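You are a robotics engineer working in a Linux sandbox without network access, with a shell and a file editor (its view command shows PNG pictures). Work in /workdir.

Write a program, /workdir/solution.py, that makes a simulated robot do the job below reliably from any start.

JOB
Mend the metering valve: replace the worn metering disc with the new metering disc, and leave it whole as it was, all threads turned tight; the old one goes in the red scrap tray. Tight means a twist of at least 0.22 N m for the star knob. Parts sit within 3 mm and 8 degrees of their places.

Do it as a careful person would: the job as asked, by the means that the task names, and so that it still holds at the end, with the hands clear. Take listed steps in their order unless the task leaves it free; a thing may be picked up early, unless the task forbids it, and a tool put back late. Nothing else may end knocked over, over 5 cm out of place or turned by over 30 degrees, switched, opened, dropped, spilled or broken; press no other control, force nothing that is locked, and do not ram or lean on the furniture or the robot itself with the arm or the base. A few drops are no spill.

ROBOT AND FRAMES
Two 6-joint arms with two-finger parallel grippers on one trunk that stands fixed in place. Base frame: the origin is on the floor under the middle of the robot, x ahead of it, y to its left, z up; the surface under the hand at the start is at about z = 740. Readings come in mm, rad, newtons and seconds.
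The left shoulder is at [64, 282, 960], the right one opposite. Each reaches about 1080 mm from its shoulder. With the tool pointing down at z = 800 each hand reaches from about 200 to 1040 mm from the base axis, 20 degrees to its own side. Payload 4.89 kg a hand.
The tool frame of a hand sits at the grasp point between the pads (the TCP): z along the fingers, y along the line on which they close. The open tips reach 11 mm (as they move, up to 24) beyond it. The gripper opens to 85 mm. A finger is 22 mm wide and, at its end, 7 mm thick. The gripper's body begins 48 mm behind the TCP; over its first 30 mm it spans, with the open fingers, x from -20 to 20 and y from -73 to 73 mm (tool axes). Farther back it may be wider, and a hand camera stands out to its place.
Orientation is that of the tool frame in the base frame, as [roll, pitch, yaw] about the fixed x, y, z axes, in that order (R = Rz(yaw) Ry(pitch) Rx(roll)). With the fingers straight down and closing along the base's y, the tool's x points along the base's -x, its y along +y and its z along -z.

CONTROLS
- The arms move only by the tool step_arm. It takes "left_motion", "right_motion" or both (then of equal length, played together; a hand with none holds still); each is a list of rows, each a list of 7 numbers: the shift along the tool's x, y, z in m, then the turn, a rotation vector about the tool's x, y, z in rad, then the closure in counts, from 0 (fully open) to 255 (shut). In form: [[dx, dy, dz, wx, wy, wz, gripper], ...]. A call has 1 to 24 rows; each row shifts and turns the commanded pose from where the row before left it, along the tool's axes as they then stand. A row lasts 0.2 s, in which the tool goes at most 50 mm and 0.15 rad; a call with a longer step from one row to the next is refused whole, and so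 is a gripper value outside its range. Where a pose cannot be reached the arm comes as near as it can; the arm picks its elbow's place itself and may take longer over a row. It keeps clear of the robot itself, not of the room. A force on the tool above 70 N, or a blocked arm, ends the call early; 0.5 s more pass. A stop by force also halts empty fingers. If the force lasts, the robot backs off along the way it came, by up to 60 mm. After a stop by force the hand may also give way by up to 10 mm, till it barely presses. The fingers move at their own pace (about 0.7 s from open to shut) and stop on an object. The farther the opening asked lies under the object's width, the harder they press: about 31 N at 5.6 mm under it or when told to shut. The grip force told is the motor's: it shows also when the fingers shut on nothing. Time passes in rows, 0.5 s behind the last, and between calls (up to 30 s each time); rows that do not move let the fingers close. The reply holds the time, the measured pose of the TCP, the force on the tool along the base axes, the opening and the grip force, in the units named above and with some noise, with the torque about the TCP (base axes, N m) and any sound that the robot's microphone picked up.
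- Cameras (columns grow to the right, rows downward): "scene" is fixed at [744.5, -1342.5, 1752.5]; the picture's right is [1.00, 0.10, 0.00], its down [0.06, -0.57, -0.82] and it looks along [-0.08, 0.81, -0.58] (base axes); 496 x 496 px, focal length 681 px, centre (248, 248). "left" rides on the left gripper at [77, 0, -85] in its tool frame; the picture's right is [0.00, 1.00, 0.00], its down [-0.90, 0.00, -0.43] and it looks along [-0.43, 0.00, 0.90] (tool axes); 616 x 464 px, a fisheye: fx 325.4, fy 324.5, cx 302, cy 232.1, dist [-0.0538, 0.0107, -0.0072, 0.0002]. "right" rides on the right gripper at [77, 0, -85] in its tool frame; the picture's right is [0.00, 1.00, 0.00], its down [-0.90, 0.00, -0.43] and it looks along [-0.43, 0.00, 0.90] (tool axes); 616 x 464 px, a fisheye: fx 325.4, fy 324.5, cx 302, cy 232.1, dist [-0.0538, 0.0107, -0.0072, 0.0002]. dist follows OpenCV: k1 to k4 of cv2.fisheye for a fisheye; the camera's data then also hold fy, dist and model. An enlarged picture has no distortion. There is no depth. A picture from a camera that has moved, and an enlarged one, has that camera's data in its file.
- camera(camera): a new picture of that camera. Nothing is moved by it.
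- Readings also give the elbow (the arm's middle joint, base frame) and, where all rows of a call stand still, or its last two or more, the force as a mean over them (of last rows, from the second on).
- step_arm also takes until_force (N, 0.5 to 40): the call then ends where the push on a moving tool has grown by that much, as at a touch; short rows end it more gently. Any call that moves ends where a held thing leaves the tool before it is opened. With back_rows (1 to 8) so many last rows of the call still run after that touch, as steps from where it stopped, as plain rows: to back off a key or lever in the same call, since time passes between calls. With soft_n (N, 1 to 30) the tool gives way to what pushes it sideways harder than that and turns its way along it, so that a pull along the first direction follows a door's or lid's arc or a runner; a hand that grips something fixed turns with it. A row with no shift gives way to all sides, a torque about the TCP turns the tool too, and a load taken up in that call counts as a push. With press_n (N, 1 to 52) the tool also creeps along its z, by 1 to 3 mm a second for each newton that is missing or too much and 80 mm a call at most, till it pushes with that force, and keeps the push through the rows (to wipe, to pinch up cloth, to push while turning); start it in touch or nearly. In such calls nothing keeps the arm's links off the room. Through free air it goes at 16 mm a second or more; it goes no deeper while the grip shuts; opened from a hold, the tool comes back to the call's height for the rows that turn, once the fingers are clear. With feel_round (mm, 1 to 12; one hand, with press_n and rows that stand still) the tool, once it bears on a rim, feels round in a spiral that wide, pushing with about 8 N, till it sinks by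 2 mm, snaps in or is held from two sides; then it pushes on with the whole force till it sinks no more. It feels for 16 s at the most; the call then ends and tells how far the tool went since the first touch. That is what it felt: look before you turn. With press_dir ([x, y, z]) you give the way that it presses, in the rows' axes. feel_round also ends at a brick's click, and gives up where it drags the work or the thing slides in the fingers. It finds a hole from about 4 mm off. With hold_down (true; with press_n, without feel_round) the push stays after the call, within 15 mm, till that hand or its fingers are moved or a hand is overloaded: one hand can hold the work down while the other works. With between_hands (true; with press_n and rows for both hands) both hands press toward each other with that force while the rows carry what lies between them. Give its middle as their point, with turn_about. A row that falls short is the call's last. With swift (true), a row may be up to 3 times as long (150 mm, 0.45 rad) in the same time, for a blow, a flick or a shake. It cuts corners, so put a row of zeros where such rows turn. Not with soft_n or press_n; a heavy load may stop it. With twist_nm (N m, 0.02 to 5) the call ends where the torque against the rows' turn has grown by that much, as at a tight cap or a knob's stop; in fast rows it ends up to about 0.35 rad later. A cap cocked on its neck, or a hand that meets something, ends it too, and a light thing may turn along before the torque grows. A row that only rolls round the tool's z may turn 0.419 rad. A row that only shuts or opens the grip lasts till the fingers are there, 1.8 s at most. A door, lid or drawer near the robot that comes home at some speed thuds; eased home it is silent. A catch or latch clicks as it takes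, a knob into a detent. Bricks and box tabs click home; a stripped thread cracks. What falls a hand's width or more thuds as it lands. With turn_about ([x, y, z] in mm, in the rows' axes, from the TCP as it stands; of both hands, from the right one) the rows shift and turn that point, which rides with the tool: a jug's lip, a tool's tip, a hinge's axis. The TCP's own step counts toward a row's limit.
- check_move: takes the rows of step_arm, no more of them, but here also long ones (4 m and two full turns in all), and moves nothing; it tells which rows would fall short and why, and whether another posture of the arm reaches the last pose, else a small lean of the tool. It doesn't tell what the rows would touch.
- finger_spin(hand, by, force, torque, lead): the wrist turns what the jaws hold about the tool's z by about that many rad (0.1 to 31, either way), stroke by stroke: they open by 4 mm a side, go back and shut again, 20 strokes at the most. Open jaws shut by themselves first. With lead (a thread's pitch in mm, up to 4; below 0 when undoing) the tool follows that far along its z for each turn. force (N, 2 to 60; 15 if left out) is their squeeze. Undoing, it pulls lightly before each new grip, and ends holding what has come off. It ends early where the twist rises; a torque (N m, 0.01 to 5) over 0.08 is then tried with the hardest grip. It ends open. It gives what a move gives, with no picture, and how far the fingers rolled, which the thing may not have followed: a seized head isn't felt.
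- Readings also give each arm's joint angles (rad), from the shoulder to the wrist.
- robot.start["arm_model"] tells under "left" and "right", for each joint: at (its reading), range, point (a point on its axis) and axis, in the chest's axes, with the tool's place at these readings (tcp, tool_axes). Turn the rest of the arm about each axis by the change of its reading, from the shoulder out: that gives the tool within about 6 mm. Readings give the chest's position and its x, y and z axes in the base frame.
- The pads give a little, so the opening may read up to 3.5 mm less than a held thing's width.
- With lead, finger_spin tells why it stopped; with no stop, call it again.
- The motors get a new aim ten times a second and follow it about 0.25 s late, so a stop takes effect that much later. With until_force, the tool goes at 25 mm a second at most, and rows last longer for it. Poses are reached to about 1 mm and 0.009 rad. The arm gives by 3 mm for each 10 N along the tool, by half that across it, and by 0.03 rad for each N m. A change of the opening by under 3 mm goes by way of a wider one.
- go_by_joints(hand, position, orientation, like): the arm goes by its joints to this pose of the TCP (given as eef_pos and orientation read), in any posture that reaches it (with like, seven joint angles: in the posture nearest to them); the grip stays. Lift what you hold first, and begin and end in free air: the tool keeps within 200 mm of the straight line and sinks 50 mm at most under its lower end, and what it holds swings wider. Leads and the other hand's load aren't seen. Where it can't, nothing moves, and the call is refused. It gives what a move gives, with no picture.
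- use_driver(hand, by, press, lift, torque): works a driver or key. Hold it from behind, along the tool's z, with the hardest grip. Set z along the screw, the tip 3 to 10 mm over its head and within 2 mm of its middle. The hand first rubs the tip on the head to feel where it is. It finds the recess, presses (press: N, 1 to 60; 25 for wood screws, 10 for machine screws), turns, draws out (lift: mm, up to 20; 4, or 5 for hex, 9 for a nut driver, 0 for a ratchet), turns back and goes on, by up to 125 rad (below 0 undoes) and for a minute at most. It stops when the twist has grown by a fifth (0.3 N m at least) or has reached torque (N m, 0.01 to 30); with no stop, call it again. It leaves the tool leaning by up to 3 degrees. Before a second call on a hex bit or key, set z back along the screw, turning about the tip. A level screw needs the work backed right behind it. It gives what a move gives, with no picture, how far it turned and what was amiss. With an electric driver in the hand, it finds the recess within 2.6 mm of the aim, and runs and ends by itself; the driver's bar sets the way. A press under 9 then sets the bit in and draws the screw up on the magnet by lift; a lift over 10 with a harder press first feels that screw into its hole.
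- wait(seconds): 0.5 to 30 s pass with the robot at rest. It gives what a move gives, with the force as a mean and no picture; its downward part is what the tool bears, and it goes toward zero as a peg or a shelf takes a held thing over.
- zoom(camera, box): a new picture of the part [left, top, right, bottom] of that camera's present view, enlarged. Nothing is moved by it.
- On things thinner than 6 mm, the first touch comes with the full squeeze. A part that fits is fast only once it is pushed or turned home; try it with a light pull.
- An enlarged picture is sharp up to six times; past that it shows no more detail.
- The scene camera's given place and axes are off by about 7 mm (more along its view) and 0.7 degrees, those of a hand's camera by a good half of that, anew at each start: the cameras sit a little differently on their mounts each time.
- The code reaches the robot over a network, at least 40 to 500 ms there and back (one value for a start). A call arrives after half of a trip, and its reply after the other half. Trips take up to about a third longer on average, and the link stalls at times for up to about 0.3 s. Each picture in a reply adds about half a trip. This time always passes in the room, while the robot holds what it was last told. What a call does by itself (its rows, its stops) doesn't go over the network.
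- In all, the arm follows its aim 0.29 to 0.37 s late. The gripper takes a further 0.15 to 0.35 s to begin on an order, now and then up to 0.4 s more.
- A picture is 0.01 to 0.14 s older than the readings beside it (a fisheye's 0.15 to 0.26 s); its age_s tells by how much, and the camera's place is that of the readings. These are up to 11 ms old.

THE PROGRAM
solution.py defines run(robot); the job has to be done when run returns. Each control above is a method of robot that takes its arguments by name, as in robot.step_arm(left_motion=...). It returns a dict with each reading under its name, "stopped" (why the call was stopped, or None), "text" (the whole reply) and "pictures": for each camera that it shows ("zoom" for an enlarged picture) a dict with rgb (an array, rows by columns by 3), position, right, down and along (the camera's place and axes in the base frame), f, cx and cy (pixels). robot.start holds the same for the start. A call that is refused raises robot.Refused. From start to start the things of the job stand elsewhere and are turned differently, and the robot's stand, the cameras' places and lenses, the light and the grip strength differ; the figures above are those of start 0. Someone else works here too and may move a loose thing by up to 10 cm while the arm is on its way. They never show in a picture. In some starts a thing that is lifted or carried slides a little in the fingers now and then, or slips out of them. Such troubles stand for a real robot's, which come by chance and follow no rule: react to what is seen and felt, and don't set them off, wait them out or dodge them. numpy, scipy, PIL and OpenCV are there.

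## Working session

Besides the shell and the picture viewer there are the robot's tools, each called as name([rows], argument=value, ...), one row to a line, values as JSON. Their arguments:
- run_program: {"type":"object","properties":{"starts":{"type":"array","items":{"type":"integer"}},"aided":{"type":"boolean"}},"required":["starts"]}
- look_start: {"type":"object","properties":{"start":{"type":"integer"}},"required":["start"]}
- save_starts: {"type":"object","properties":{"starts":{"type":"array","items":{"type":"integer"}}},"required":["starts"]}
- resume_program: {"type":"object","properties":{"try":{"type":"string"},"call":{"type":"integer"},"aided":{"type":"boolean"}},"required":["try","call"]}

Start 0 reads:
t: 0.0
left_eef_pos: [593.1, 301.9, 1043.8]
left_orientation: [-3.142, 0.0, -3.142]
left_ft_force: [-0.3, 0.7, 0.3]
left_wrist_torque: [-0.04, 0.02, 0.0]
left_grip_width: 84.9
left_gripper_force: 0.1
left_joint angles: [-0.03, 0.117, 0.0, 1.702, 1.819, 1.571, -0.03]
left_elbow: [111.0, 414.5, 1381.5]
right_eef_pos: [659.9, -341.6, 1078.4]
right_orientation: [-3.141, 0.0, 3.142]
right_ft_force: [1.1, 0.9, 0.2]
right_wrist_torque: [-0.01, 0.0, 0.0]
right_grip_width: 85.2
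right_gripper_force: 0.0
right_joint angles: [-0.094, 0.241, 0.0, 1.464, 1.705, 1.571, -0.094]
right_elbow: [160.6, -422.5, 1372.2]
chest position: [0.1, 0.0, 959.9]
chest axes: [[1.0, 0.0, 0.0], [0.0, 1.0, 0.0], [0.0, 0.0, 1.0]]
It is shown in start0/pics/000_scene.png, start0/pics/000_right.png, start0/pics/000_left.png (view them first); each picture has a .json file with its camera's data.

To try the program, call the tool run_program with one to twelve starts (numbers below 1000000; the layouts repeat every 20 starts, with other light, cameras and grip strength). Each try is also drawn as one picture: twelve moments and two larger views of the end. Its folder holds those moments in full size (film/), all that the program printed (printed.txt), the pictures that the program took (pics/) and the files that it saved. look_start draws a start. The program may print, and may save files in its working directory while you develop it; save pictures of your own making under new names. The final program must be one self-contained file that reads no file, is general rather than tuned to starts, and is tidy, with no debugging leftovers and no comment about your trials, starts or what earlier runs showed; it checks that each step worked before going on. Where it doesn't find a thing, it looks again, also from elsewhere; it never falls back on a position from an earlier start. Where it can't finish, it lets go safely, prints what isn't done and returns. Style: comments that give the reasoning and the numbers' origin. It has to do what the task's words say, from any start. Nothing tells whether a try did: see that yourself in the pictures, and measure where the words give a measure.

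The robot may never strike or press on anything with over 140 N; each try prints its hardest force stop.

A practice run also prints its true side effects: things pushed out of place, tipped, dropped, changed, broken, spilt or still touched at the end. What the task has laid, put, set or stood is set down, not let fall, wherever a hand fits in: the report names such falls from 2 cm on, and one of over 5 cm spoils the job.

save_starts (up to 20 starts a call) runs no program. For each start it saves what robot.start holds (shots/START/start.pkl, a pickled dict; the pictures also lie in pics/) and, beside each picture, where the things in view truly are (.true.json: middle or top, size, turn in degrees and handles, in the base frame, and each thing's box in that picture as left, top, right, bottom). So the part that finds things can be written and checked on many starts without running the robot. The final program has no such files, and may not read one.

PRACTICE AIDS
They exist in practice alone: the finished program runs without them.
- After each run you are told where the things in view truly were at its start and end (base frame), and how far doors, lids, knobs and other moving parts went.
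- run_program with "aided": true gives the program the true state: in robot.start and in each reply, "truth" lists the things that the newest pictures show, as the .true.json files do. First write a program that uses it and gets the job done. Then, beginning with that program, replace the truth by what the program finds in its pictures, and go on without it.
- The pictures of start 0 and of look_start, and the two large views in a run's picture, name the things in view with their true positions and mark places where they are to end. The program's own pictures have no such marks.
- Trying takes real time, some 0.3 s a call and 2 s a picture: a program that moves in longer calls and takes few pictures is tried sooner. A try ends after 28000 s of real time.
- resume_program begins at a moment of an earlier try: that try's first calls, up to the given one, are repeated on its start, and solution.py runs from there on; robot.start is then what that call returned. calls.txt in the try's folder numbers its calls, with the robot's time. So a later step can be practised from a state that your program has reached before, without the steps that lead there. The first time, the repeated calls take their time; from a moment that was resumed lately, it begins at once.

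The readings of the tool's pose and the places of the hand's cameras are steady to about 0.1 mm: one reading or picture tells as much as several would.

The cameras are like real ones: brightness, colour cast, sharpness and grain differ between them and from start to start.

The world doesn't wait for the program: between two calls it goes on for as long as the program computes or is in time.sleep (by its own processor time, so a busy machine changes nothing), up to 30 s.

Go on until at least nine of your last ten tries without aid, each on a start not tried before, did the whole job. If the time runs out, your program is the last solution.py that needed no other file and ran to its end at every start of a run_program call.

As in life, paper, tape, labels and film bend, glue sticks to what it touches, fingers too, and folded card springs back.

```bash
cd /workdir; ls -laR . | head -50; cat start0/pics/*.json; nproc; free -g; python3 -c "import cv2, numpy, scipy; print(cv2.__version__, numpy.__version__, scipy.__version__)"
```

```text
.:
total 16
drwxr-xr-x  4 agent agent 4096 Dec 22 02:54 .
drwxr-xr-x 22 root  root  4096 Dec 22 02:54 ..
drwxr-xr-x  2 agent agent 4096 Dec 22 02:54 pics
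drwxr-xr-x  3 agent agent 4096 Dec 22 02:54 start0

./pics:
total 8
drwxr-xr-x 2 agent agent 4096 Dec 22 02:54 .
drwxr-xr-x 4 agent agent 4096 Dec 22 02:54 ..

./start0:
total 12
drwxr-xr-x 3 agent agent 4096 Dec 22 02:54 .
drwxr-xr-x 4 agent agent 4096 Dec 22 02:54 ..
drwxr-xr-x 2 agent agent 4096 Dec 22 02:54 pics

./start0/pics:
total 1020
drwxr-xr-x 2 agent agent   4096 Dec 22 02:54 .
drwxr-xr-x 3 agent agent   4096 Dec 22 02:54 ..
-rw-r--r-- 1 agent agent    267 Jan  1  1970 000_left.json
-rw-r--r-- 1 agent agent 342368 Jan  1  1970 000_left.png
-rw-r--r-- 1 agent agent    273 Jan  1  1970 000_right.json
-rw-r--r-- 1 agent agent 362837 Jan  1  1970 000_right.png
-rw-r--r-- 1 agent agent    196 Jan  1  1970 000_scene.json
-rw-r--r-- 1 agent agent 311357 Jan  1  1970 000_scene.png
{"position": [515.8, 301.6, 1128.7], "right": [0.001, 1.0, -0.0021], "down": [0.9029, 0.0, 0.4298], "along": [0.4298, -0.0023, -0.9029], "f": 325.4, "cx": 302.0, "cy": 232.1, "fy": 324.5, "dist": [-0.0538, 0.0107, -0.0072, 0.0002], "model": "fisheye", "age_s": 0.204}{"position": [582.7, -342.8, 1163.5], "right": [0.0012, 1.0, -0.0017], "down": [0.9029, -0.0004, 0.4298], "along": [0.4298, -0.0021, -0.9029], "f": 325.4, "cx": 302.0, "cy": 232.1, "fy": 324.5, "dist": [-0.0538, 0.0107, -0.0072, 0.0002], "model": "fisheye", "age_s": 0.182}{"position": [744.5, -1342.5, 1752.5], "right": [0.9951, 0.0992, 0.0], "down": [0.0573, -0.5748, -0.8163], "along": [-0.081, 0.8122, -0.5777], "f": 681.4, "cx": 248.0, "cy": 248.0, "age_s": 0.041}2
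               total        used        free      shared  buff/cache   available
Mem:               3           0           3           0           0           3
Swap:              0           0           0
4.12.0 2.3.5 1.16.1
```

View /workdir/start0/pics/000_scene.png

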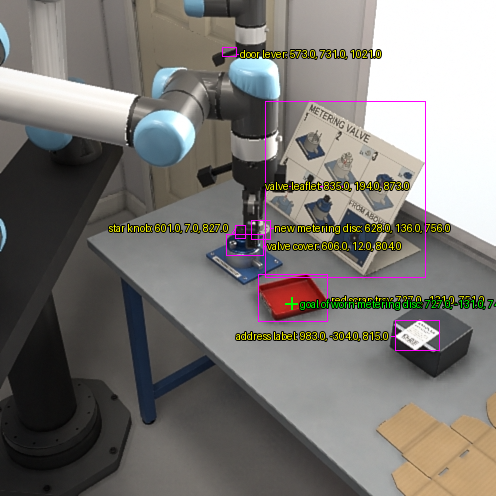

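View /workdir/start0/pics/000_right.png

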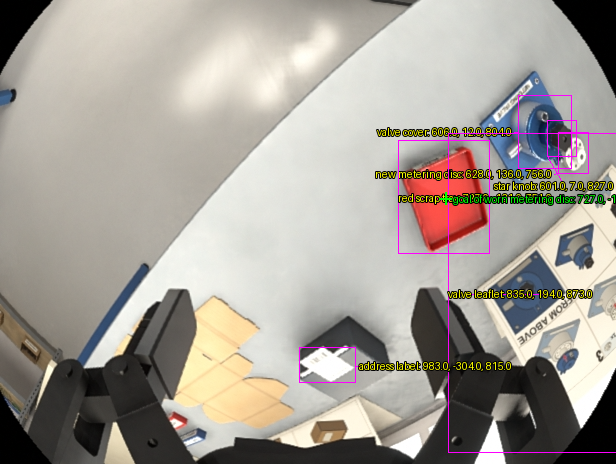

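View /workdir/start0/pics/000_left.png

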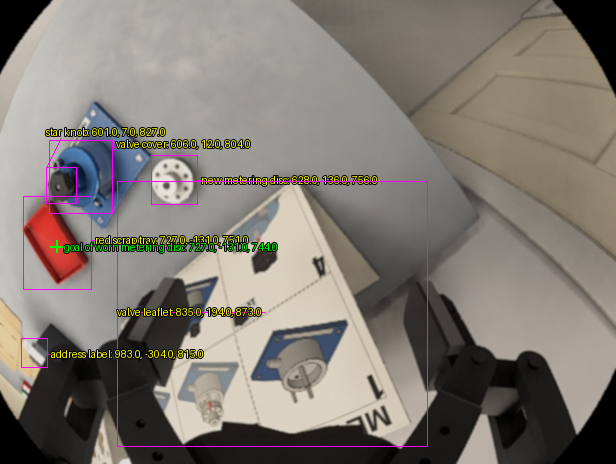

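save_starts(starts=[0,1,2,3,4,5,6,7,8,9,10,11,12,13,14,15,16,17,18,19])

```text
shots/0: start.pkl, pics/000_scene.true.json, pics/000_right.true.json, pics/000_left.true.json
shots/1: start.pkl, pics/000_scene.true.json, pics/000_right.true.json, pics/000_left.true.json
shots/2: start.pkl, pics/000_scene.true.json, pics/000_right.true.json, pics/000_left.true.json
shots/3: start.pkl, pics/000_scene.true.json, pics/000_right.true.json, pics/000_left.true.json
shots/4: start.pkl, pics/000_scene.true.json, pics/000_right.true.json, pics/000_left.true.json
shots/5: start.pkl, pics/000_scene.true.json, pics/000_right.true.json, pics/000_left.true.json
shots/6: start.pkl, pics/000_scene.true.json, pics/000_right.true.json, pics/000_left.true.json
shots/7: start.pkl, pics/000_scene.true.json, pics/000_right.true.json, pics/000_left.true.json
shots/8: start.pkl, pics/000_scene.true.json, pics/000_right.true.json, pics/000_left.true.json
shots/9: start.pkl, pics/000_scene.true.json, pics/000_right.true.json, pics/000_left.true.json
shots/10: start.pkl, pics/000_scene.true.json, pics/000_right.true.json, pics/000_left.true.json
shots/11: start.pkl, pics/000_scene.true.json, pics/000_right.true.json, pics/000_left.true.json
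shots/12: start.pkl, pics/000_scene.true.json, pics/000_right.true.json, pics/000_left.true.json
shots/13: start.pkl, pics/000_scene.true.json, pics/000_right.true.json, pics/000_left.true.json
shots/14: start.pkl, pics/000_scene.true.json, pics/000_right.true.json, pics/000_left.true.json
shots/15: start.pkl, pics/000_scene.true.json, pics/000_right.true.json, pics/000_left.true.json
shots/16: start.pkl, pics/000_scene.true.json, pics/000_right.true.json, pics/000_left.true.json
shots/17: start.pkl, pics/000_scene.true.json, pics/000_right.true.json, pics/000_left.true.json
shots/18: start.pkl, pics/000_scene.true.json, pics/000_right.true.json, pics/000_left.true.json
shots/19: start.pkl, pics/000_scene.true.json, pics/000_right.true.json, pics/000_left.true.json
```

look_start(start=1)

```text
t: 0.0
left_eef_pos: [671.0, 332.1, 1049.2]
left_orientation: [3.141, 0.0, 3.141]
left_ft_force: [0.0, 0.1, -0.5]
left_wrist_torque: [-0.02, -0.01, 0.01]
left_grip_width: 85.2
left_gripper_force: 0.2
left_joint angles: [-0.075, 0.283, 0.0, 1.487, 1.768, 1.571, -0.075]
left_elbow: [177.9, 425.9, 1368.6]
right_eef_pos: [529.5, -183.4, 1091.0]
right_orientation: [-3.141, 0.0, 3.141]
right_ft_force: [0.5, -0.2, 0.3]
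right_wrist_torque: [0.05, -0.03, 0.03]
right_grip_width: 85.3
right_gripper_force: 0.1
right_joint angles: [0.209, 0.047, 0.0, 1.656, 1.703, 1.571, 0.209]
right_elbow: [75.4, -408.3, 1385.1]
chest position: [-0.1, -0.0, 960.0]
chest axes: [[1.0, 0.0, 0.0], [0.0, 1.0, 0.0], [0.0, 0.0, 1.0]]
pictures: runs/002_start1/pics/000_scene.png, runs/002_start1/pics/000_right.png, runs/002_start1/pics/000_left.png
```

```bash
cd /workdir; ls shots/0 shots/0/pics; for c in scene left right; do cat shots/0/pics/000_$c.true.json; echo; done; python3 -c "
import pickle
d=pickle.load(open('shots/0/start.pkl','rb'))
for k,v in d.items():
    if k=='pictures':
        for c,p in v.items(): print(c,{a:(b if a!='rgb' else b.shape) for a,b in p.items()})
    else: print(k,':',v)
"
```

```text
shots/0:
pics
start.pkl

shots/0/pics:
000_left.json
000_left.png
000_left.true.json
000_right.json
000_right.png
000_right.true.json
000_scene.json
000_scene.png
000_scene.true.json
{"time_s": 0.0, "things": [{"name": "new metering disc", "centre": [628.0, 136.0, 756.0], "size": [60.0, 60.0, 32.0], "yaw": -163.0, "tilt": 0, "foot_top_z": [740.0, 772.0], "box": [251, 220, 270, 239]}, {"name": "valve cover", "centre": [606.0, 12.0, 804.0], "size": [84.0, 99.0, 25.0], "yaw": -45.0, "tilt": 0, "foot_top_z": [792.0, 817.0], "box": [226, 234, 263, 255]}, {"name": "star knob", "centre": [601.0, 7.0, 827.0], "size": [40.0, 40.0, 21.0], "yaw": -45.0, "tilt": 0, "foot_top_z": [817.0, 838.0], "box": [235, 225, 245, 238]}, {"name": "scrap", "top": [727.0, -131.0, 744.0], "size": [104.0, 124.0], "yaw": -64.0}, {"name": "valve leaflet", "centre": [835.0, 194.0, 873.0], "size": [420.0, 193.0, 265.0], "yaw": -51.0, "tilt": 0, "foot_top_z": [740.0, 1005.0], "box": [265, 101, 425, 277]}, {"name": "red scrap tray", "centre":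 [727.0, -131.0, 751.0], "size": [110.0, 130.0, 22.0], "yaw": -64.0, "tilt": 0, "foot_top_z": [740.0, 762.0], "box": [258, 274, 327, 321]}, {"name": "address label", "centre": [983.0, -304.0, 815.0], "size": [50.0, 75.0, 0.0], "yaw": -45.0, "tilt": 0, "foot_top_z": [815.0, 816.0], "box": [395, 320, 439, 350]}, {"name": "door lever", "centre": [573.0, 731.0, 1021.0], "handles": [[496.0, 697.0, 1022.0]], "moves": "turns", "axis": [-0.71, -0.71, 0.0], "pivot": [587.0, 689.0, 1020.0], "now": -0.0, "shut_open": [0.0, 40.0], "box": [222, 47, 236, 56]}]}
{"time_s": 0.0, "things": [{"name": "new metering disc", "centre": [628.0, 136.0, 756.0], "size": [60.0, 60.0, 32.0], "yaw": -163.0, "tilt": 0, "foot_top_z": [740.0, 772.0], "box": [151, 155, 197, 204]}, {"name": "valve cover", "centre": [606.0, 12.0, 804.0], "size": [84.0, 99.0, 25.0], "yaw": -45.0, "tilt": 0, "foot_top_z": [792.0, 817.0], "box": [49, 140, 112, 213]}, {"name": "star knob", "centre": [601.0, 7.0, 827.0], "size": [40.0, 40.0, 21.0], "yaw": -45.0, "tilt": 0, "foot_top_z": [817.0, 838.0], "box": [46, 167, 76, 203]}, {"name": "scrap", "top": [727.0, -131.0, 744.0], "size": [104.0, 124.0], "yaw": -64.0}, {"name": "valve leaflet", "centre": [835.0, 194.0, 873.0], "size": [420.0, 193.0, 265.0], "yaw": -51.0, "tilt": 0, "foot_top_z": [740.0, 1005.0], "box": [117, 181, 427, 446]}, {"name": "red scrap tray", "centre": [727.0, -131.0, 751.0], "size": [110.0, 130.0, 22.0], "yaw": -64.0, "tilt": 0, "foot_top_z": [740.0, 762.0], "box": [23, 196, 91, 289]}, {"name": "address label", "centre": [983.0, -304.0, 815.0], "size": [50.0, 75.0, 0.0], "yaw": -45.0, "tilt": 0, "foot_top_z": [815.0, 816.0], "box": [21, 338, 47, 367]}, {"name": "door lever", "centre": [573.0, 731.0, 1021.0], "handles": [[496.0, 697.0, 1022.0]], "moves":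 "turns", "axis": [-0.71, -0.71, 0.0], "pivot": [587.0, 689.0, 1020.0], "now": -0.0, "shut_open": [0.0, 40.0]}]}
{"time_s": 0.0, "things": [{"name": "new metering disc", "centre": [628.0, 136.0, 756.0], "size": [60.0, 60.0, 32.0], "yaw": -163.0, "tilt": 0, "foot_top_z": [740.0, 772.0], "box": [558, 132, 588, 173]}, {"name": "valve cover", "centre": [606.0, 12.0, 804.0], "size": [84.0, 99.0, 25.0], "yaw": -45.0, "tilt": 0, "foot_top_z": [792.0, 817.0], "box": [518, 95, 571, 168]}, {"name": "star knob", "centre": [601.0, 7.0, 827.0], "size": [40.0, 40.0, 21.0], "yaw": -45.0, "tilt": 0, "foot_top_z": [817.0, 838.0], "box": [547, 120, 576, 156]}, {"name": "scrap", "top": [727.0, -131.0, 744.0], "size": [104.0, 124.0], "yaw": -64.0}, {"name": "valve leaflet", "centre": [835.0, 194.0, 873.0], "size": [420.0, 193.0, 265.0], "yaw": -51.0, "tilt": 0, "foot_top_z": [740.0, 1005.0], "box": [448, 133, 643, 452]}, {"name": "red scrap tray", "centre": [727.0, -131.0, 751.0], "size": [110.0, 130.0, 22.0], "yaw": -64.0, "tilt": 0, "foot_top_z": [740.0, 762.0], "box": [398, 140, 489, 253]}, {"name": "address label", "centre": [983.0, -304.0, 815.0], "size": [50.0, 75.0, 0.0], "yaw": -45.0, "tilt": 0, "foot_top_z": [815.0, 816.0], "box": [299, 347, 355, 382]}, {"name": "door lever", "centre": [573.0, 731.0, 1021.0], "handles": [[496.0, 697.0, 1022.0]], "moves": "turns", "axis": [-0.71, -0.71, 0.0], "pivot": [587.0, 689.0, 1020.0], "now": -0.0, "shut_open": [0.0, 40.0]}]}
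stopped : None
text : t: 0.0
left_eef_pos: [593.1, 301.9, 1043.8]
left_orientation: [-3.142, 0.0, -3.142]
left_ft_force: [-0.3, 0.7, 0.3]
left_wrist_torque: [-0.04, 0.02, 0.0]
left_grip_width: 84.9
left_gripper_force: 0.1
left_joint angles: [-0.03, 0.117, 0.0, 1.702, 1.819, 1.571, -0.03]
left_elbow: [111.0, 414.5, 1381.5]
right_eef_pos: [659.9, -341.6, 1078.4]
right_orientation: [-3.141, 0.0, 3.142]
right_ft_force: [1.1, 0.9, 0.2]
right_wrist_torque: [-0.01, 0.0, 0.0]
right_grip_width: 85.2
right_gripper_force: 0.0
right_joint angles: [-0.094, 0.241, 0.0, 1.464, 1.705, 1.571, -0.094]
right_elbow: [160.6, -422.5, 1372.2]
chest position: [0.1, 0.0, 959.9]
chest axes: [[1.0, 0.0, 0.0], [0.0, 1.0, 0.0], [0.0, 0.0, 1.0]]
t : 0.0
left_eef_pos : [593.1, 301.9, 1043.8]
left_orientation : [-3.142, 0.0, -3.142]
left_ft_force : [-0.3, 0.7, 0.3]
left_wrist_torque : [-0.04, 0.02, 0.0]
left_grip_width : 84.9
left_gripper_force : 0.1
left_joint angles : [-0.03, 0.117, 0.0, 1.702, 1.819, 1.571, -0.03]
left_elbow : [111.0, 414.5, 1381.5]
right_eef_pos : [659.9, -341.6, 1078.4]
right_orientation : [-3.141, 0.0, 3.142]
right_ft_force : [1.1, 0.9, 0.2]
right_wrist_torque : [-0.01, 0.0, 0.0]
right_grip_width : 85.2
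right_gripper_force : 0.0
right_joint angles : [-0.094, 0.241, 0.0, 1.464, 1.705, 1.571, -0.094]
right_elbow : [160.6, -422.5, 1372.2]
chest position : [0.1, 0.0, 959.9]
chest axes : [[1.0, 0.0, 0.0], [0.0, 1.0, 0.0], [0.0, 0.0, 1.0]]
scene {'position': array([  744.5, -1342.5,  1752.5]), 'right': array([0.9951, 0.0992, 0.    ]), 'down': array([ 0.0573, -0.5748, -0.8163]), 'along': array([-0.081 ,  0.8122, -0.5777]), 'f': 681.4, 'cx': 248.0, 'cy': 248.0, 'age_s': 0.041, 'rgb': (496, 496, 3)}
right {'position': array([ 582.7, -342.8, 1163.5]), 'right': array([ 0.0012,  1.    , -0.0017]), 'down': array([ 9.029e-01, -4.000e-04,  4.298e-01]), 'along': array([ 0.4298, -0.0021, -0.9029]), 'f': 325.4, 'cx': 302.0, 'cy': 232.1, 'fy': 324.5, 'dist': array([-0.0538,  0.0107, -0.0072,  0.0002]), 'model': 'fisheye', 'age_s': 0.182, 'rgb': (464, 616, 3)}
left {'position': array([ 515.8,  301.6, 1128.7]), 'right': array([ 0.001 ,  1.    , -0.0021]), 'down': array([0.9029, 0.    , 0.4298]), 'along': array([ 0.4298, -0.0023, -0.9029]), 'f': 325.4, 'cx': 302.0, 'cy': 232.1, 'fy': 324.5, 'dist': array([-0.0538,  0.0107, -0.0072,  0.0002]), 'model': 'fisheye', 'age_s': 0.204, 'rgb': (464, 616, 3)}
arm_model : {'left': {'at': [-0.03002, 0.11641, 0.0, 1.70239, 1.81898, 1.5708, -0.03002], 'range': [[-2.96706, 2.96706], [-1.65806, 1.95477], [0.0, 0.0], [0.03491, 2.86234], [-1.15192, 4.76475], [-2.96706, 2.96706], [-3.05433, 3.05433]], 'point': [[60.0, 420.0, 0.0], [64.1, 282.1, 0.0], [64.1, 282.1, 0.0], [109.6, 414.5, 422.1], [489.4, 425.9, 325.9], [493.2, 298.9, 325.9], [593.2, 301.9, 225.9]], 'axis': [[0.0, 0.0, -1.0], [-0.03, 0.9996, 0.0], [0.0, 0.0, 0.0], [-0.03, 0.9996, 0.0], [0.03, -0.9996, 0.0], [0.9996, 0.03, 0.0], [0.0, 0.0, 1.0]], 'slides': [False, False, False, False, False, False,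 False], 'tcp': [593.2, 301.9, 83.8], 'tool_axes': [[-1.0, 0.0, 0.0], [0.0, 1.0, 0.0], [0.0, 0.0, -1.0]]}, 'right': {'at': [-0.09355, 0.24068, 0.0, 1.46381, 1.70449, 1.5708, -0.09355], 'range': [[-2.96706, 2.96706], [-1.65806, 1.95477], [0.0, 0.0], [0.03491, 2.86234], [-1.15192, 4.76475], [-2.96706, 2.96706], [-3.05433, 3.05433]], 'point': [[60.0, -420.0, 0.0], [72.9, -282.6, 0.0], [72.9, -282.6, 0.0], [161.5, -422.5, 412.7], [548.3, -458.8, 360.5], [560.2, -332.3, 360.5], [659.7, -341.7, 260.5]], 'axis': [[0.0, 0.0, 1.0], [0.0934, 0.9956, 0.0], [0.0, 0.0, 0.0], [0.0934, 0.9956, 0.0], [-0.0934, -0.9956, 0.0], [-0.9956, 0.0934, 0.0], [0.0, 0.0, -1.0]], 'slides': [False, False, False, False, False, False, False], 'tcp': [659.7, -341.7, 118.4], 'tool_axes': [[-1.0, 0.0, 0.0], [0.0, 1.0, 0.0], [0.0, 0.0, -1.0]]}}
```

```bash
cd /workdir; mkdir -p tmp; python3 -c "
from PIL import Image, ImageDraw
for part in range(2):
    W=Image.new('RGB',(496*4,496*3))
    for j in range(10):
        i=part*10+j
        im=Image.open(f'shots/{i}/pics/000_scene.png').convert('RGB')
        ImageDraw.Draw(im).text((5,5),str(i),fill=(255,255,0))
        W.paste(im,((j%4)*496,(j//4)*496))
    W.save(f'tmp/scenes{part}.png')
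"
```

```text
(no output)
```

View /workdir/tmp/scenes0.png

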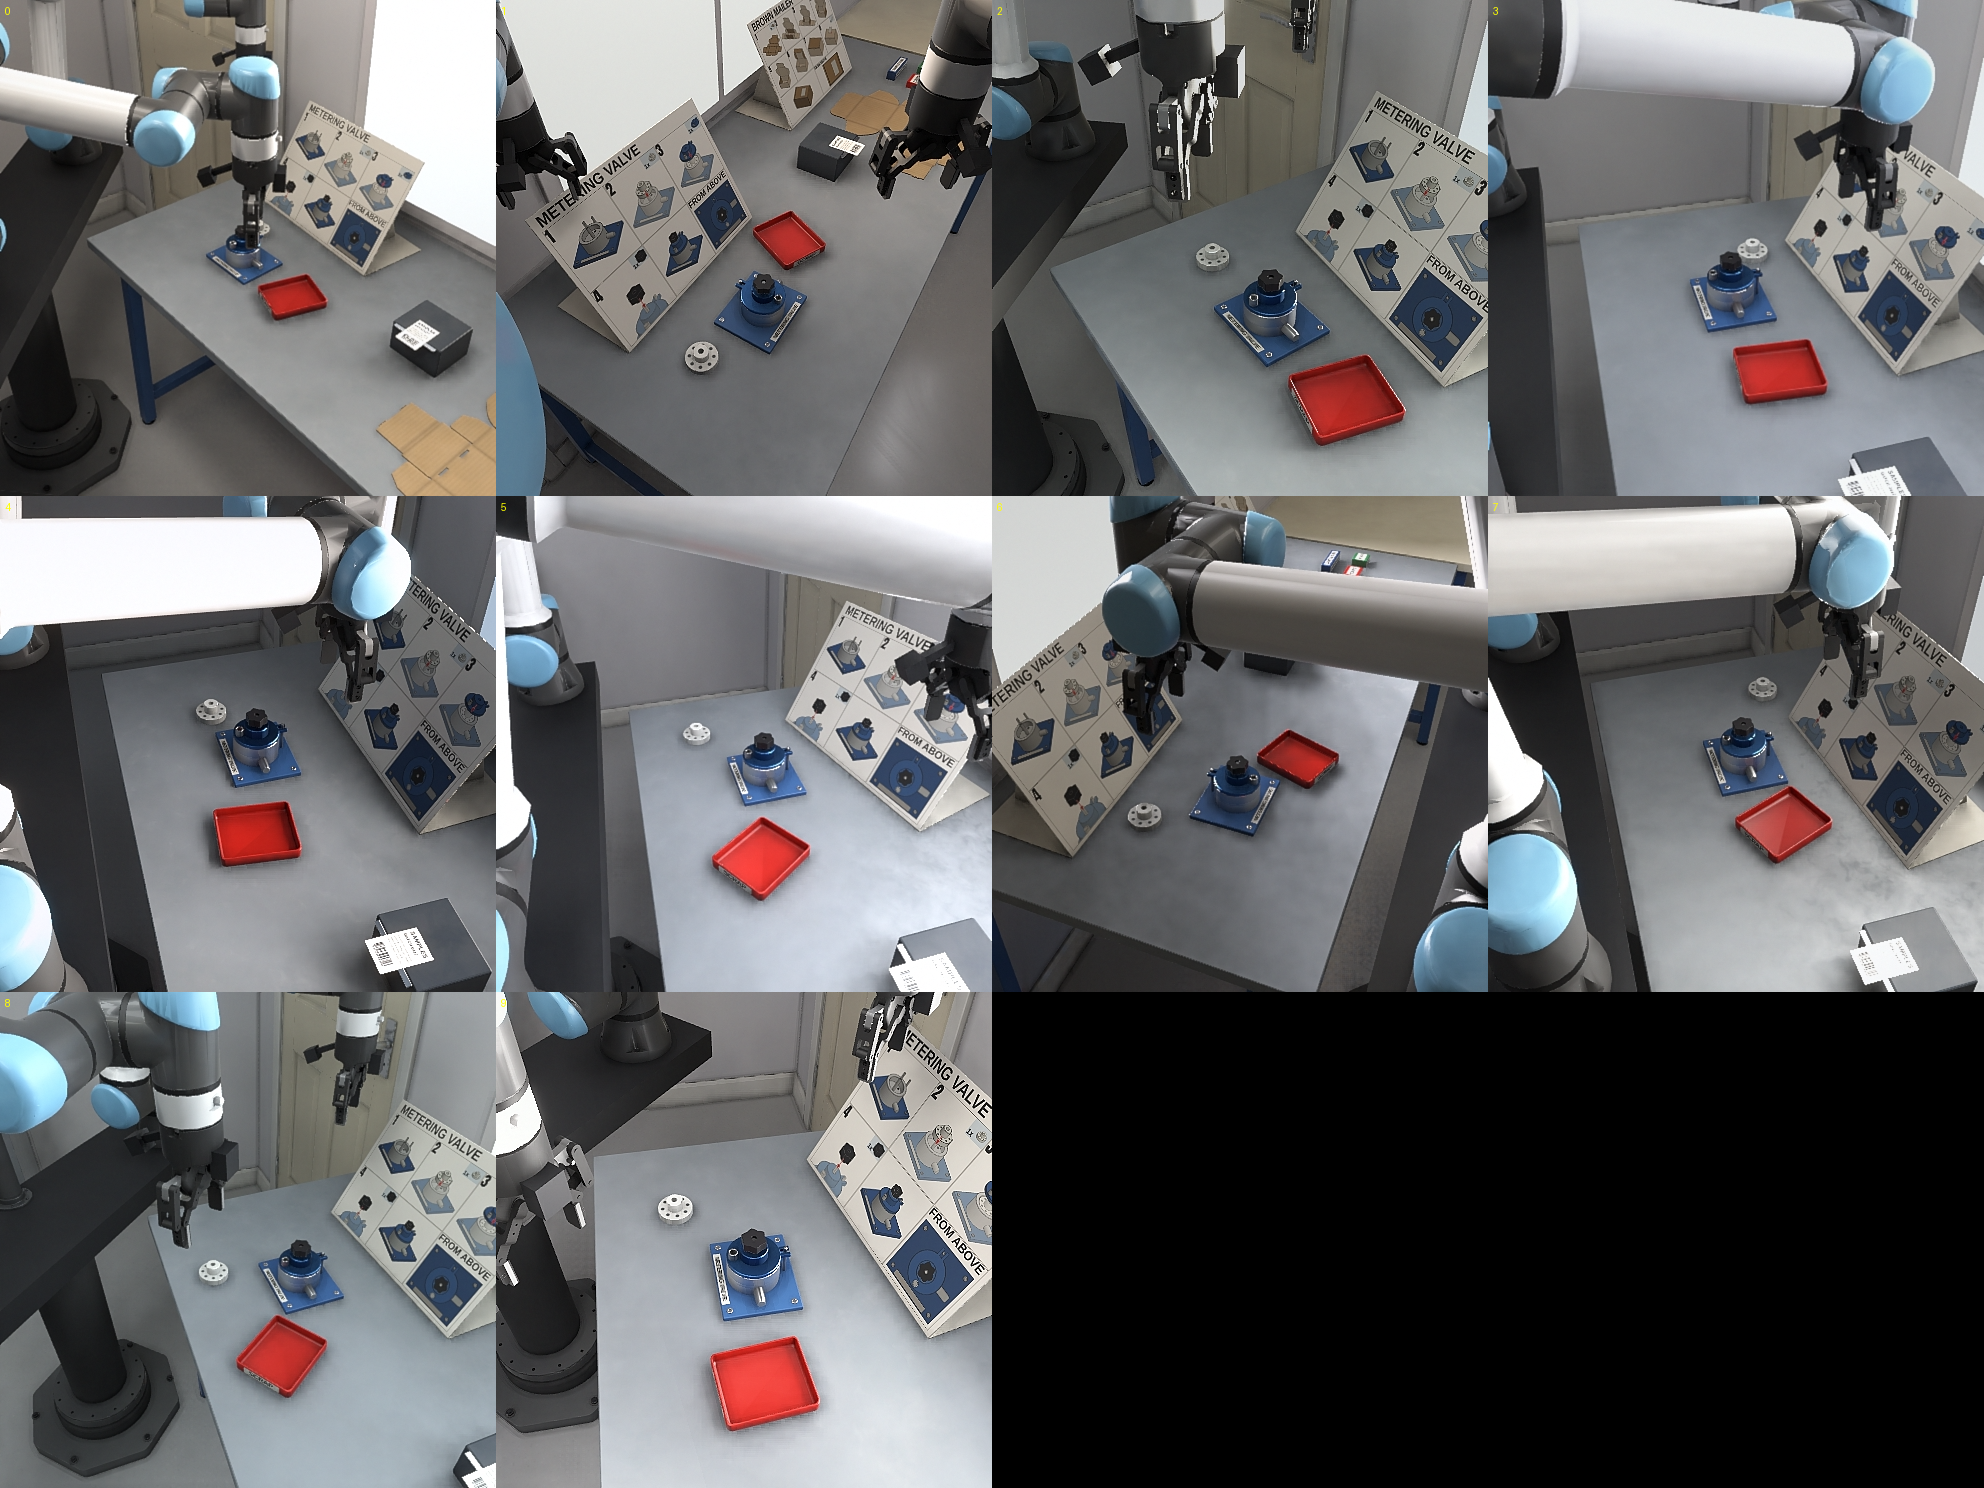

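View /workdir/tmp/scenes1.png

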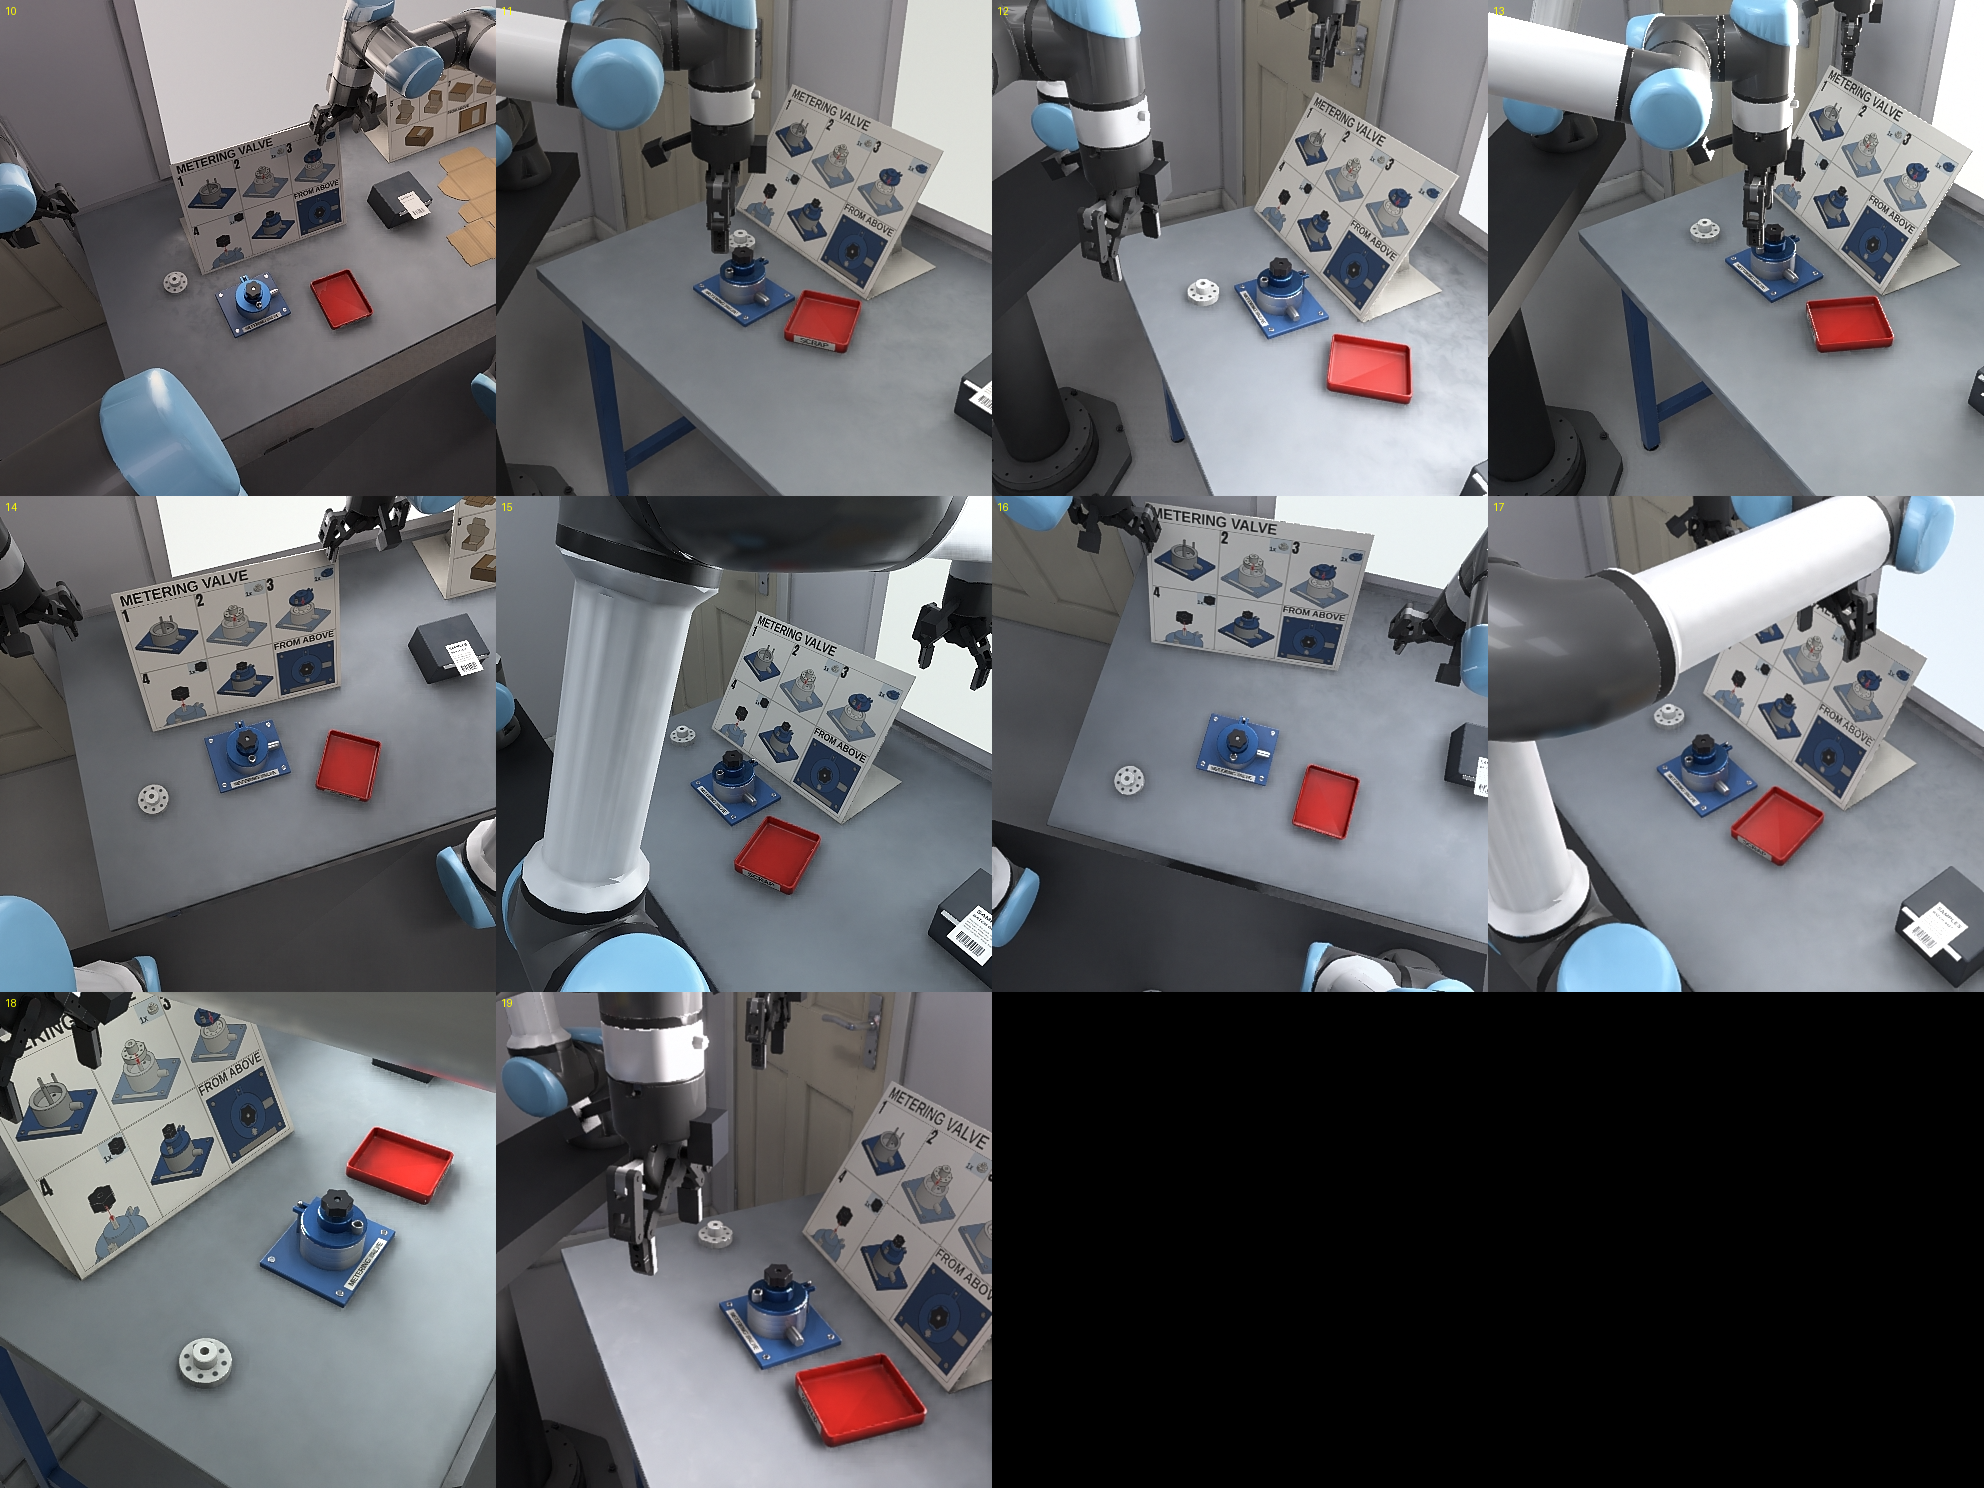

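```bash
cd /workdir; python3 -c "
import json,pickle,numpy as np
for i in range(20):
    T={}
    for c in ['scene','left','right']:
        for t in json.load(open(f'shots/{i}/pics/000_{c}.true.json'))['things']:
            T[t['name']]=t
    d=pickle.load(open(f'shots/{i}/start.pkl','rb'))
    s=''
    for n in ['star knob','valve cover','new metering disc','red scrap tray','valve leaflet']:
        t=T.get(n)
        s+=' | %s %s'%([int(x) for x in t['centre']],int(t['yaw'])) if t else ' | -'
    print(i,s)
    print('     L',d['left_eef_pos'],'R',d['right_eef_pos'],d['chest position'], d['pictures']['scene']['position'],d['pictures']['scene']['f'], d['pictures']['left']['f'], d['pictures']['left']['rgb'].shape,[n for n in T if n not in ['star knob','valve cover','new metering disc','red scrap tray','valve leaflet','scrap']])
"
```

```text
0  | [601, 7, 827] -45 | [606, 12, 804] -45 | [628, 136, 756] -163 | [727, -131, 751] -64 | [835, 194, 873] -51
     L [593.1, 301.9, 1043.8] R [659.9, -341.6, 1078.4] [0.1, 0.0, 959.9] [  744.5 -1342.5  1752.5] 681.4 325.4 (464, 616, 3) ['address label', 'door lever']
1  | [601, 7, 827] -45 | [606, 12, 804] -45 | [524, 140, 756] 166 | [766, -94, 751] -70 | [781, 183, 873] -46
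     L [671.0, 332.1, 1049.2] R [529.5, -183.4, 1091.0] [-0.1, -0.0, 960.0] [ 102.1  157.8 1512.8] 467.6 325.4 (464, 616, 3) []
2  | [601, 7, 827] -45 | [606, 12, 804] -45 | [475, 144, 756] 0 | [728, -130, 751] -61 | [818, 147, 873] -53
     L [606.7, 256.3, 1122.9] R [536.5, -161.9, 1116.8] [-0.1, 0.1, 960.0] [ 685.9 -653.  1396.9] 569.6 325.4 (464, 616, 3) []
3  | [480, 30, 827] -90 | [488, 30, 804] -90 | [561, 165, 756] 145 | [505, -174, 751] -95 | [758, -5, 873] -84
     L [527.2, 295.4, 1057.5] R [605.1, -183.8, 1042.2] [0.0, 0.1, 959.9] [ 230.  -930.6 1510.8] 681.4 325.4 (464, 616, 3) ['address label', 'label feeder']
4  | [480, 30, 827] -90 | [488, 30, 804] -90 | [427, 166, 756] 132 | [424, -164, 751] -96 | [771, -16, 873] -87
     L [635.1, 300.7, 1090.3] R [523.3, -200.1, 1077.4] [0.0, -0.1, 959.9] [ 205.  -882.1 1607.6] 681.4 325.4 (464, 616, 3) ['address label', 'label feeder', 'door lever']
5  | [480, 30, 827] -90 | [488, 30, 804] -90 | [374, 206, 756] -107 | [414, -177, 751] -57 | [737, 37, 873] -75
     L [583.6, 280.7, 1092.6] R [632.4, -275.1, 1024.8] [-0.0, 0.0, 960.2] [ 269.5 -672.6 1367.4] 474.8 325.4 (464, 616, 3) ['address label', 'label feeder']
6  | [480, 30, 827] -90 | [488, 30, 804] -90 | [618, 138, 756] 52 | [408, -117, 751] -108 | [781, 53, 873] -91
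     L [504.9, 243.6, 1099.8] R [690.4, -283.6, 1022.7] [-0.0, 0.0, 960.0] [ 141.1  888.2 1630.5] 681.4 325.4 (464, 616, 3) ['address label', 'label feeder']
7  | [430, -20, 827] -90 | [438, -20, 804] -90 | [531, 181, 756] -135 | [452, -193, 751] -67 | [679, -112, 873] -82
     L [572.8, 247.3, 1063.9] R [497.2, -259.0, 1101.7] [0.0, 0.0, 959.9] [ 166.6 -928.3 1618.6] 681.4 325.4 (464, 616, 3) ['address label', 'label feeder', 'door lever']
8  | [601, 78, 827] -45 | [606, 83, 804] -45 | [434, 22, 756] 28 | [643, -113, 751] -11 | [809, 262, 873] -42
     L [606.0, 297.6, 1025.3] R [534.7, -168.2, 1047.5] [0.0, -0.1, 960.0] [ 816.2 -608.4 1445.7] 487.4 325.4 (464, 616, 3) []
9  | [601, 78, 827] -45 | [606, 83, 804] -45 | [409, 118, 756] 139 | [720, -70, 751] -41 | [757, 328, 873] -34
     L [664.5, 285.2, 1058.8] R [523.7, -200.1, 1043.0] [0.1, -0.2, 960.2] [ 916.1 -409.5 1518. ] 594.7 325.4 (464, 616, 3) []
10  | [480, 30, 827] -90 | [488, 30, 804] -90 | [613, 182, 756] 111 | [400, -172, 751] -94 | [694, -100, 873] -93
     L [634.8, 376.1, 1079.7] R [647.4, -249.6, 1051.9] [0.1, 0.0, 959.9] [ 105.1  230.  1726.5] 432.8 325.4 (464, 616, 3) ['address label', 'label feeder', 'door lever']
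11  | [601, 78, 827] -45 | [606, 83, 804] -45 | [585, 250, 756] 130 | [749, 1, 751] -16 | [771, 299, 873] -51
     L [534.4, 327.5, 1024.1] R [595.5, -199.2, 1056.0] [-0.1, -0.2, 959.9] [ 671.4 -930.7 1494.3] 681.4 325.4 (464, 616, 3) []
12  | [636, 113, 827] -45 | [642, 118, 804] -45 | [494, 83, 756] -30 | - | [701, 329, 873] -42
     L [617.9, 402.6, 1093.8] R [533.1, -173.5, 1042.7] [-0.2, 0.0, 959.9] [ 842.6 -604.5 1428.2] 530.1 325.4 (464, 616, 3) ['door lever']
13  | [601, 78, 827] -45 | [606, 83, 804] -45 | [450, 170, 756] -132 | [750, -58, 751] -73 | [753, 260, 873] -52
     L [702.6, 375.6, 1048.0] R [607.0, -172.1, 1030.7] [-0.0, -0.1, 959.8] [ 706.5 -939.1 1566.1] 681.4 325.4 (464, 616, 3) ['address label', 'door lever']
14  | [430, -20, 827] -90 | [438, -20, 804] -90 | [395, 186, 756] -56 | [348, -210, 751] -123 | [631, -60, 873] -92
     L [575.5, 259.1, 1078.0] R [641.9, -288.7, 1028.0] [0.2, 0.0, 960.0] [  76.9   96.2 1717.5] 501.4 325.4 (464, 616, 3) ['address label', 'label feeder', 'door lever']
15  | [430, -20, 827] -90 | [438, -20, 804] -90 | [444, 210, 756] 41 | [394, -203, 751] -66 | [624, -5, 873] -88
     L [619.3, 301.0, 1118.2] R [691.8, -266.0, 1034.3] [-0.1, -0.1, 959.9] [  33.1 -598.8 1375.7] 453.4 325.4 (464, 616, 3) ['label feeder', 'address label']
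16  | [430, -20, 827] -90 | [438, -20, 804] -90 | [310, 180, 756] -62 | [369, -221, 751] -93 | [737, 30, 873] -85
     L [666.1, 246.0, 1030.1] R [563.0, -284.9, 1079.7] [-0.1, -0.1, 960.1] [ 171.3  -91.8 1770. ] 498.3 325.4 (464, 616, 3) ['address label', 'door lever', 'label feeder']
17  | [430, -20, 827] -90 | [438, -20, 804] -90 | [468, 162, 756] 13 | [461, -192, 751] -75 | [669, -20, 873] -89
     L [619.4, 197.5, 1021.5] R [520.5, -207.9, 1117.0] [-0.1, 0.2, 960.0] [ -51.9 -770.9 1651.7] 681.4 325.4 (464, 616, 3) ['address label', 'door lever']
18  | [430, -20, 827] -90 | [438, -20, 804] -90 | [464, 216, 756] 21 | [424, -221, 751] -86 | [729, -20, 873] -100
     L [591.5, 236.0, 1094.6] R [525.7, -194.3, 1053.8] [-0.0, -0.1, 959.9] [ 185.5  555.1 1432.9] 681.4 325.4 (464, 616, 3) ['address label', 'label feeder']
19  | [601, 7, 827] -45 | [606, 12, 804] -45 | [426, 194, 756] -117 | [743, -101, 751] -52 | [777, 176, 873] -48
     L [494.0, 264.6, 1057.7] R [570.3, -240.8, 1031.4] [-0.0, 0.0, 960.0] [ 799.5 -661.9 1325.8] 617.5 325.4 (464, 616, 3) []
```

```bash
cd /workdir; cat > lib0.py <<'EOF'
import numpy as np, pickle, cv2
from scipy.spatial.transform import Rotation as Rot

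def down(yaw=0.0, lean=0.0):
    """Fingers down; yaw about the vertical, lean tips the fingers toward the tool's -x (forward)."""
    return Rot.from_euler('z', yaw).as_matrix() @ np.diag([-1., 1, -1]) @ Rot.from_euler('y', -lean).as_matrix()

class Hand:
    def __init__(s, robot, side):
        s.robot, s.side, s.grip = robot, side, 0
        s.take(robot.start)
        s.n = 0
    def take(s, r):
        s.r = r
        s.p = np.array(r[s.side + '_eef_pos'], float)
        s.R = Rot.from_euler('xyz', r[s.side + '_orientation']).as_matrix()
        s.f = np.array(r[s.side + '_ft_force']); s.tq = np.array(r[s.side + '_wrist_torque'])
        s.w = r[s.side + '_grip_width']
        return r
    def rows(s, p, R, step=45., turn=0.14, grip=None):
        g = s.grip if grip is None else grip
        rv = Rot.from_matrix(s.R.T @ R).as_rotvec()
        d = np.asarray(p, float) - s.p
        n = max(1, int(np.ceil(max(np.linalg.norm(d) / step, np.linalg.norm(rv) / turn))))
        out = []
        for i in range(n):
            Ri = s.R @ Rot.from_rotvec(rv * i / n).as_matrix()
            out.append([*(Ri.T @ d / n / 1000), *(rv / n), g])
        return [[float(x) for x in r] for r in out]
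    def step(s, rows, **k):
        return s.take(s.robot.step_arm(**{s.side + '_motion': rows}, **k))
    def go(s, p, R=None, step=45., turn=0.14, still=1, **k):
        R = s.R if R is None else R
        rows = s.rows(p, R, step, turn) + [[0.] * 6 + [s.grip]] * still
        for i in range(0, len(rows), 24):
            r = s.step(rows[i:i + 24], **k)
            if r['stopped']:
                print('stopped', r['stopped']); break
        return r
    def jaw(s, g):
        s.grip = g
        return s.step([[0.] * 6 + [g]] * 2)
    def say(s, tag=''):
        print(tag, 't', s.r['t'], 'p', s.p, 'rpy', s.r[s.side + '_orientation'], 'f', s.f, 'tq', s.tq, 'w', s.w, 'gf', s.r[s.side + '_gripper_force'], 'stop', s.r['stopped'])

def project(pic, P):
    P = np.atleast_2d(np.asarray(P, float)) - pic['position']
    x, y, z = P @ pic['right'], P @ pic['down'], P @ pic['along']
    if pic.get('model') == 'fisheye':
        r = np.hypot(x, y) + 1e-12
        t = np.arctan2(r, z); k = pic['dist']
        td = t * (1 + k[0] * t**2 + k[1] * t**4 + k[2] * t**6 + k[3] * t**8)
        return np.stack([pic['cx'] + pic['f'] * td * x / r, pic['cy'] + pic['fy'] * td * y / r], -1)
    return np.stack([pic['cx'] + pic['f'] * x / z, pic['cy'] + pic.get('fy', pic['f']) * y / z], -1)

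def zoom_at(robot, cam, pic, P, half):
    u, v = project(pic, P)[0]
    return robot.zoom(camera=cam, box=[int(u - half), int(v - half), int(u + half), int(v + half)])['pictures']['zoom']

def truth(r):
    t = r.get('truth')
    if isinstance(t, dict): t = t.get('things', t)
    return {x['name']: x for x in t} if t else {}
EOF
cat > solution.py <<'EOF'
import sys; sys.path.insert(0, '/workdir')
from lib0 import *
def run(robot):
    print(robot.start.keys()); print(robot.start.get('truth'))
    H = Hand(robot, 'left')
    pics = {}
    r = H.go([500, 30, 1080], down(0)); H.say('a'); print(r['text']); print(r.keys(), r['pictures'].keys())
    r = H.go([480, 0, 1000], down(0, 0.6)); H.say('b')
    r = robot.camera(camera='left'); print(r['text']); pic = r['pictures']['left']; pics['l0'] = pic
    for k, b in enumerate([[150, 60, 460, 290], [170,80,310,220],[240,80,380,220],[310,80,450,220]]):
        r = robot.zoom(camera='left', box=b); pics['z%d' % k] = r['pictures']['zoom']; print(r['text'])
        print({a: (b if a != 'rgb' else b.shape) for a, b in r['pictures']['zoom'].items()})
    V = np.array([480, 30, 800.])
    for k, (yaw, lean, z) in enumerate([(0, 0, 890), (0, -0.44, 890), (1.3, 0.3, 880), (-1.3, 0.3, 880)]):
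        R = down(yaw, lean)
        cam_dir = R @ np.array([-0.43, 0, 0.903])
        p = V - cam_dir * 200 - R @ np.array([77, 0, -85.])
        H.go([H.p[0], H.p[1], 950]); H.go(p, R); H.say('v%d' % k)
        pic = robot.camera(camera='left')['pictures']['left']; pics['v%d' % k] = pic
        pics['vz%d' % k] = zoom_at(robot, 'left', pic, V, 110)
    D = np.array([561, 165, 756.])
    for k, (yaw, lean, z) in enumerate([(0, 0.2, 890), (0, -0.44, 890)]):
        R = down(yaw, lean)
        cam_dir = R @ np.array([-0.43, 0, 0.903])
        p = D - cam_dir * 200 - R @ np.array([77, 0, -85.])
        H.go([H.p[0], H.p[1], 950]); H.go([p[0], p[1], 950], R);H.go(p, R); H.say('d%d' % k)
        pic = robot.camera(camera='left')['pictures']['left']; pics['d%d' % k] = pic
        pics['dz%d' % k] = zoom_at(robot, 'left', pic, D, 70)
    pickle.dump(pics, open('pics.pkl', 'wb'))
EOF
```

```text
(no output)
```

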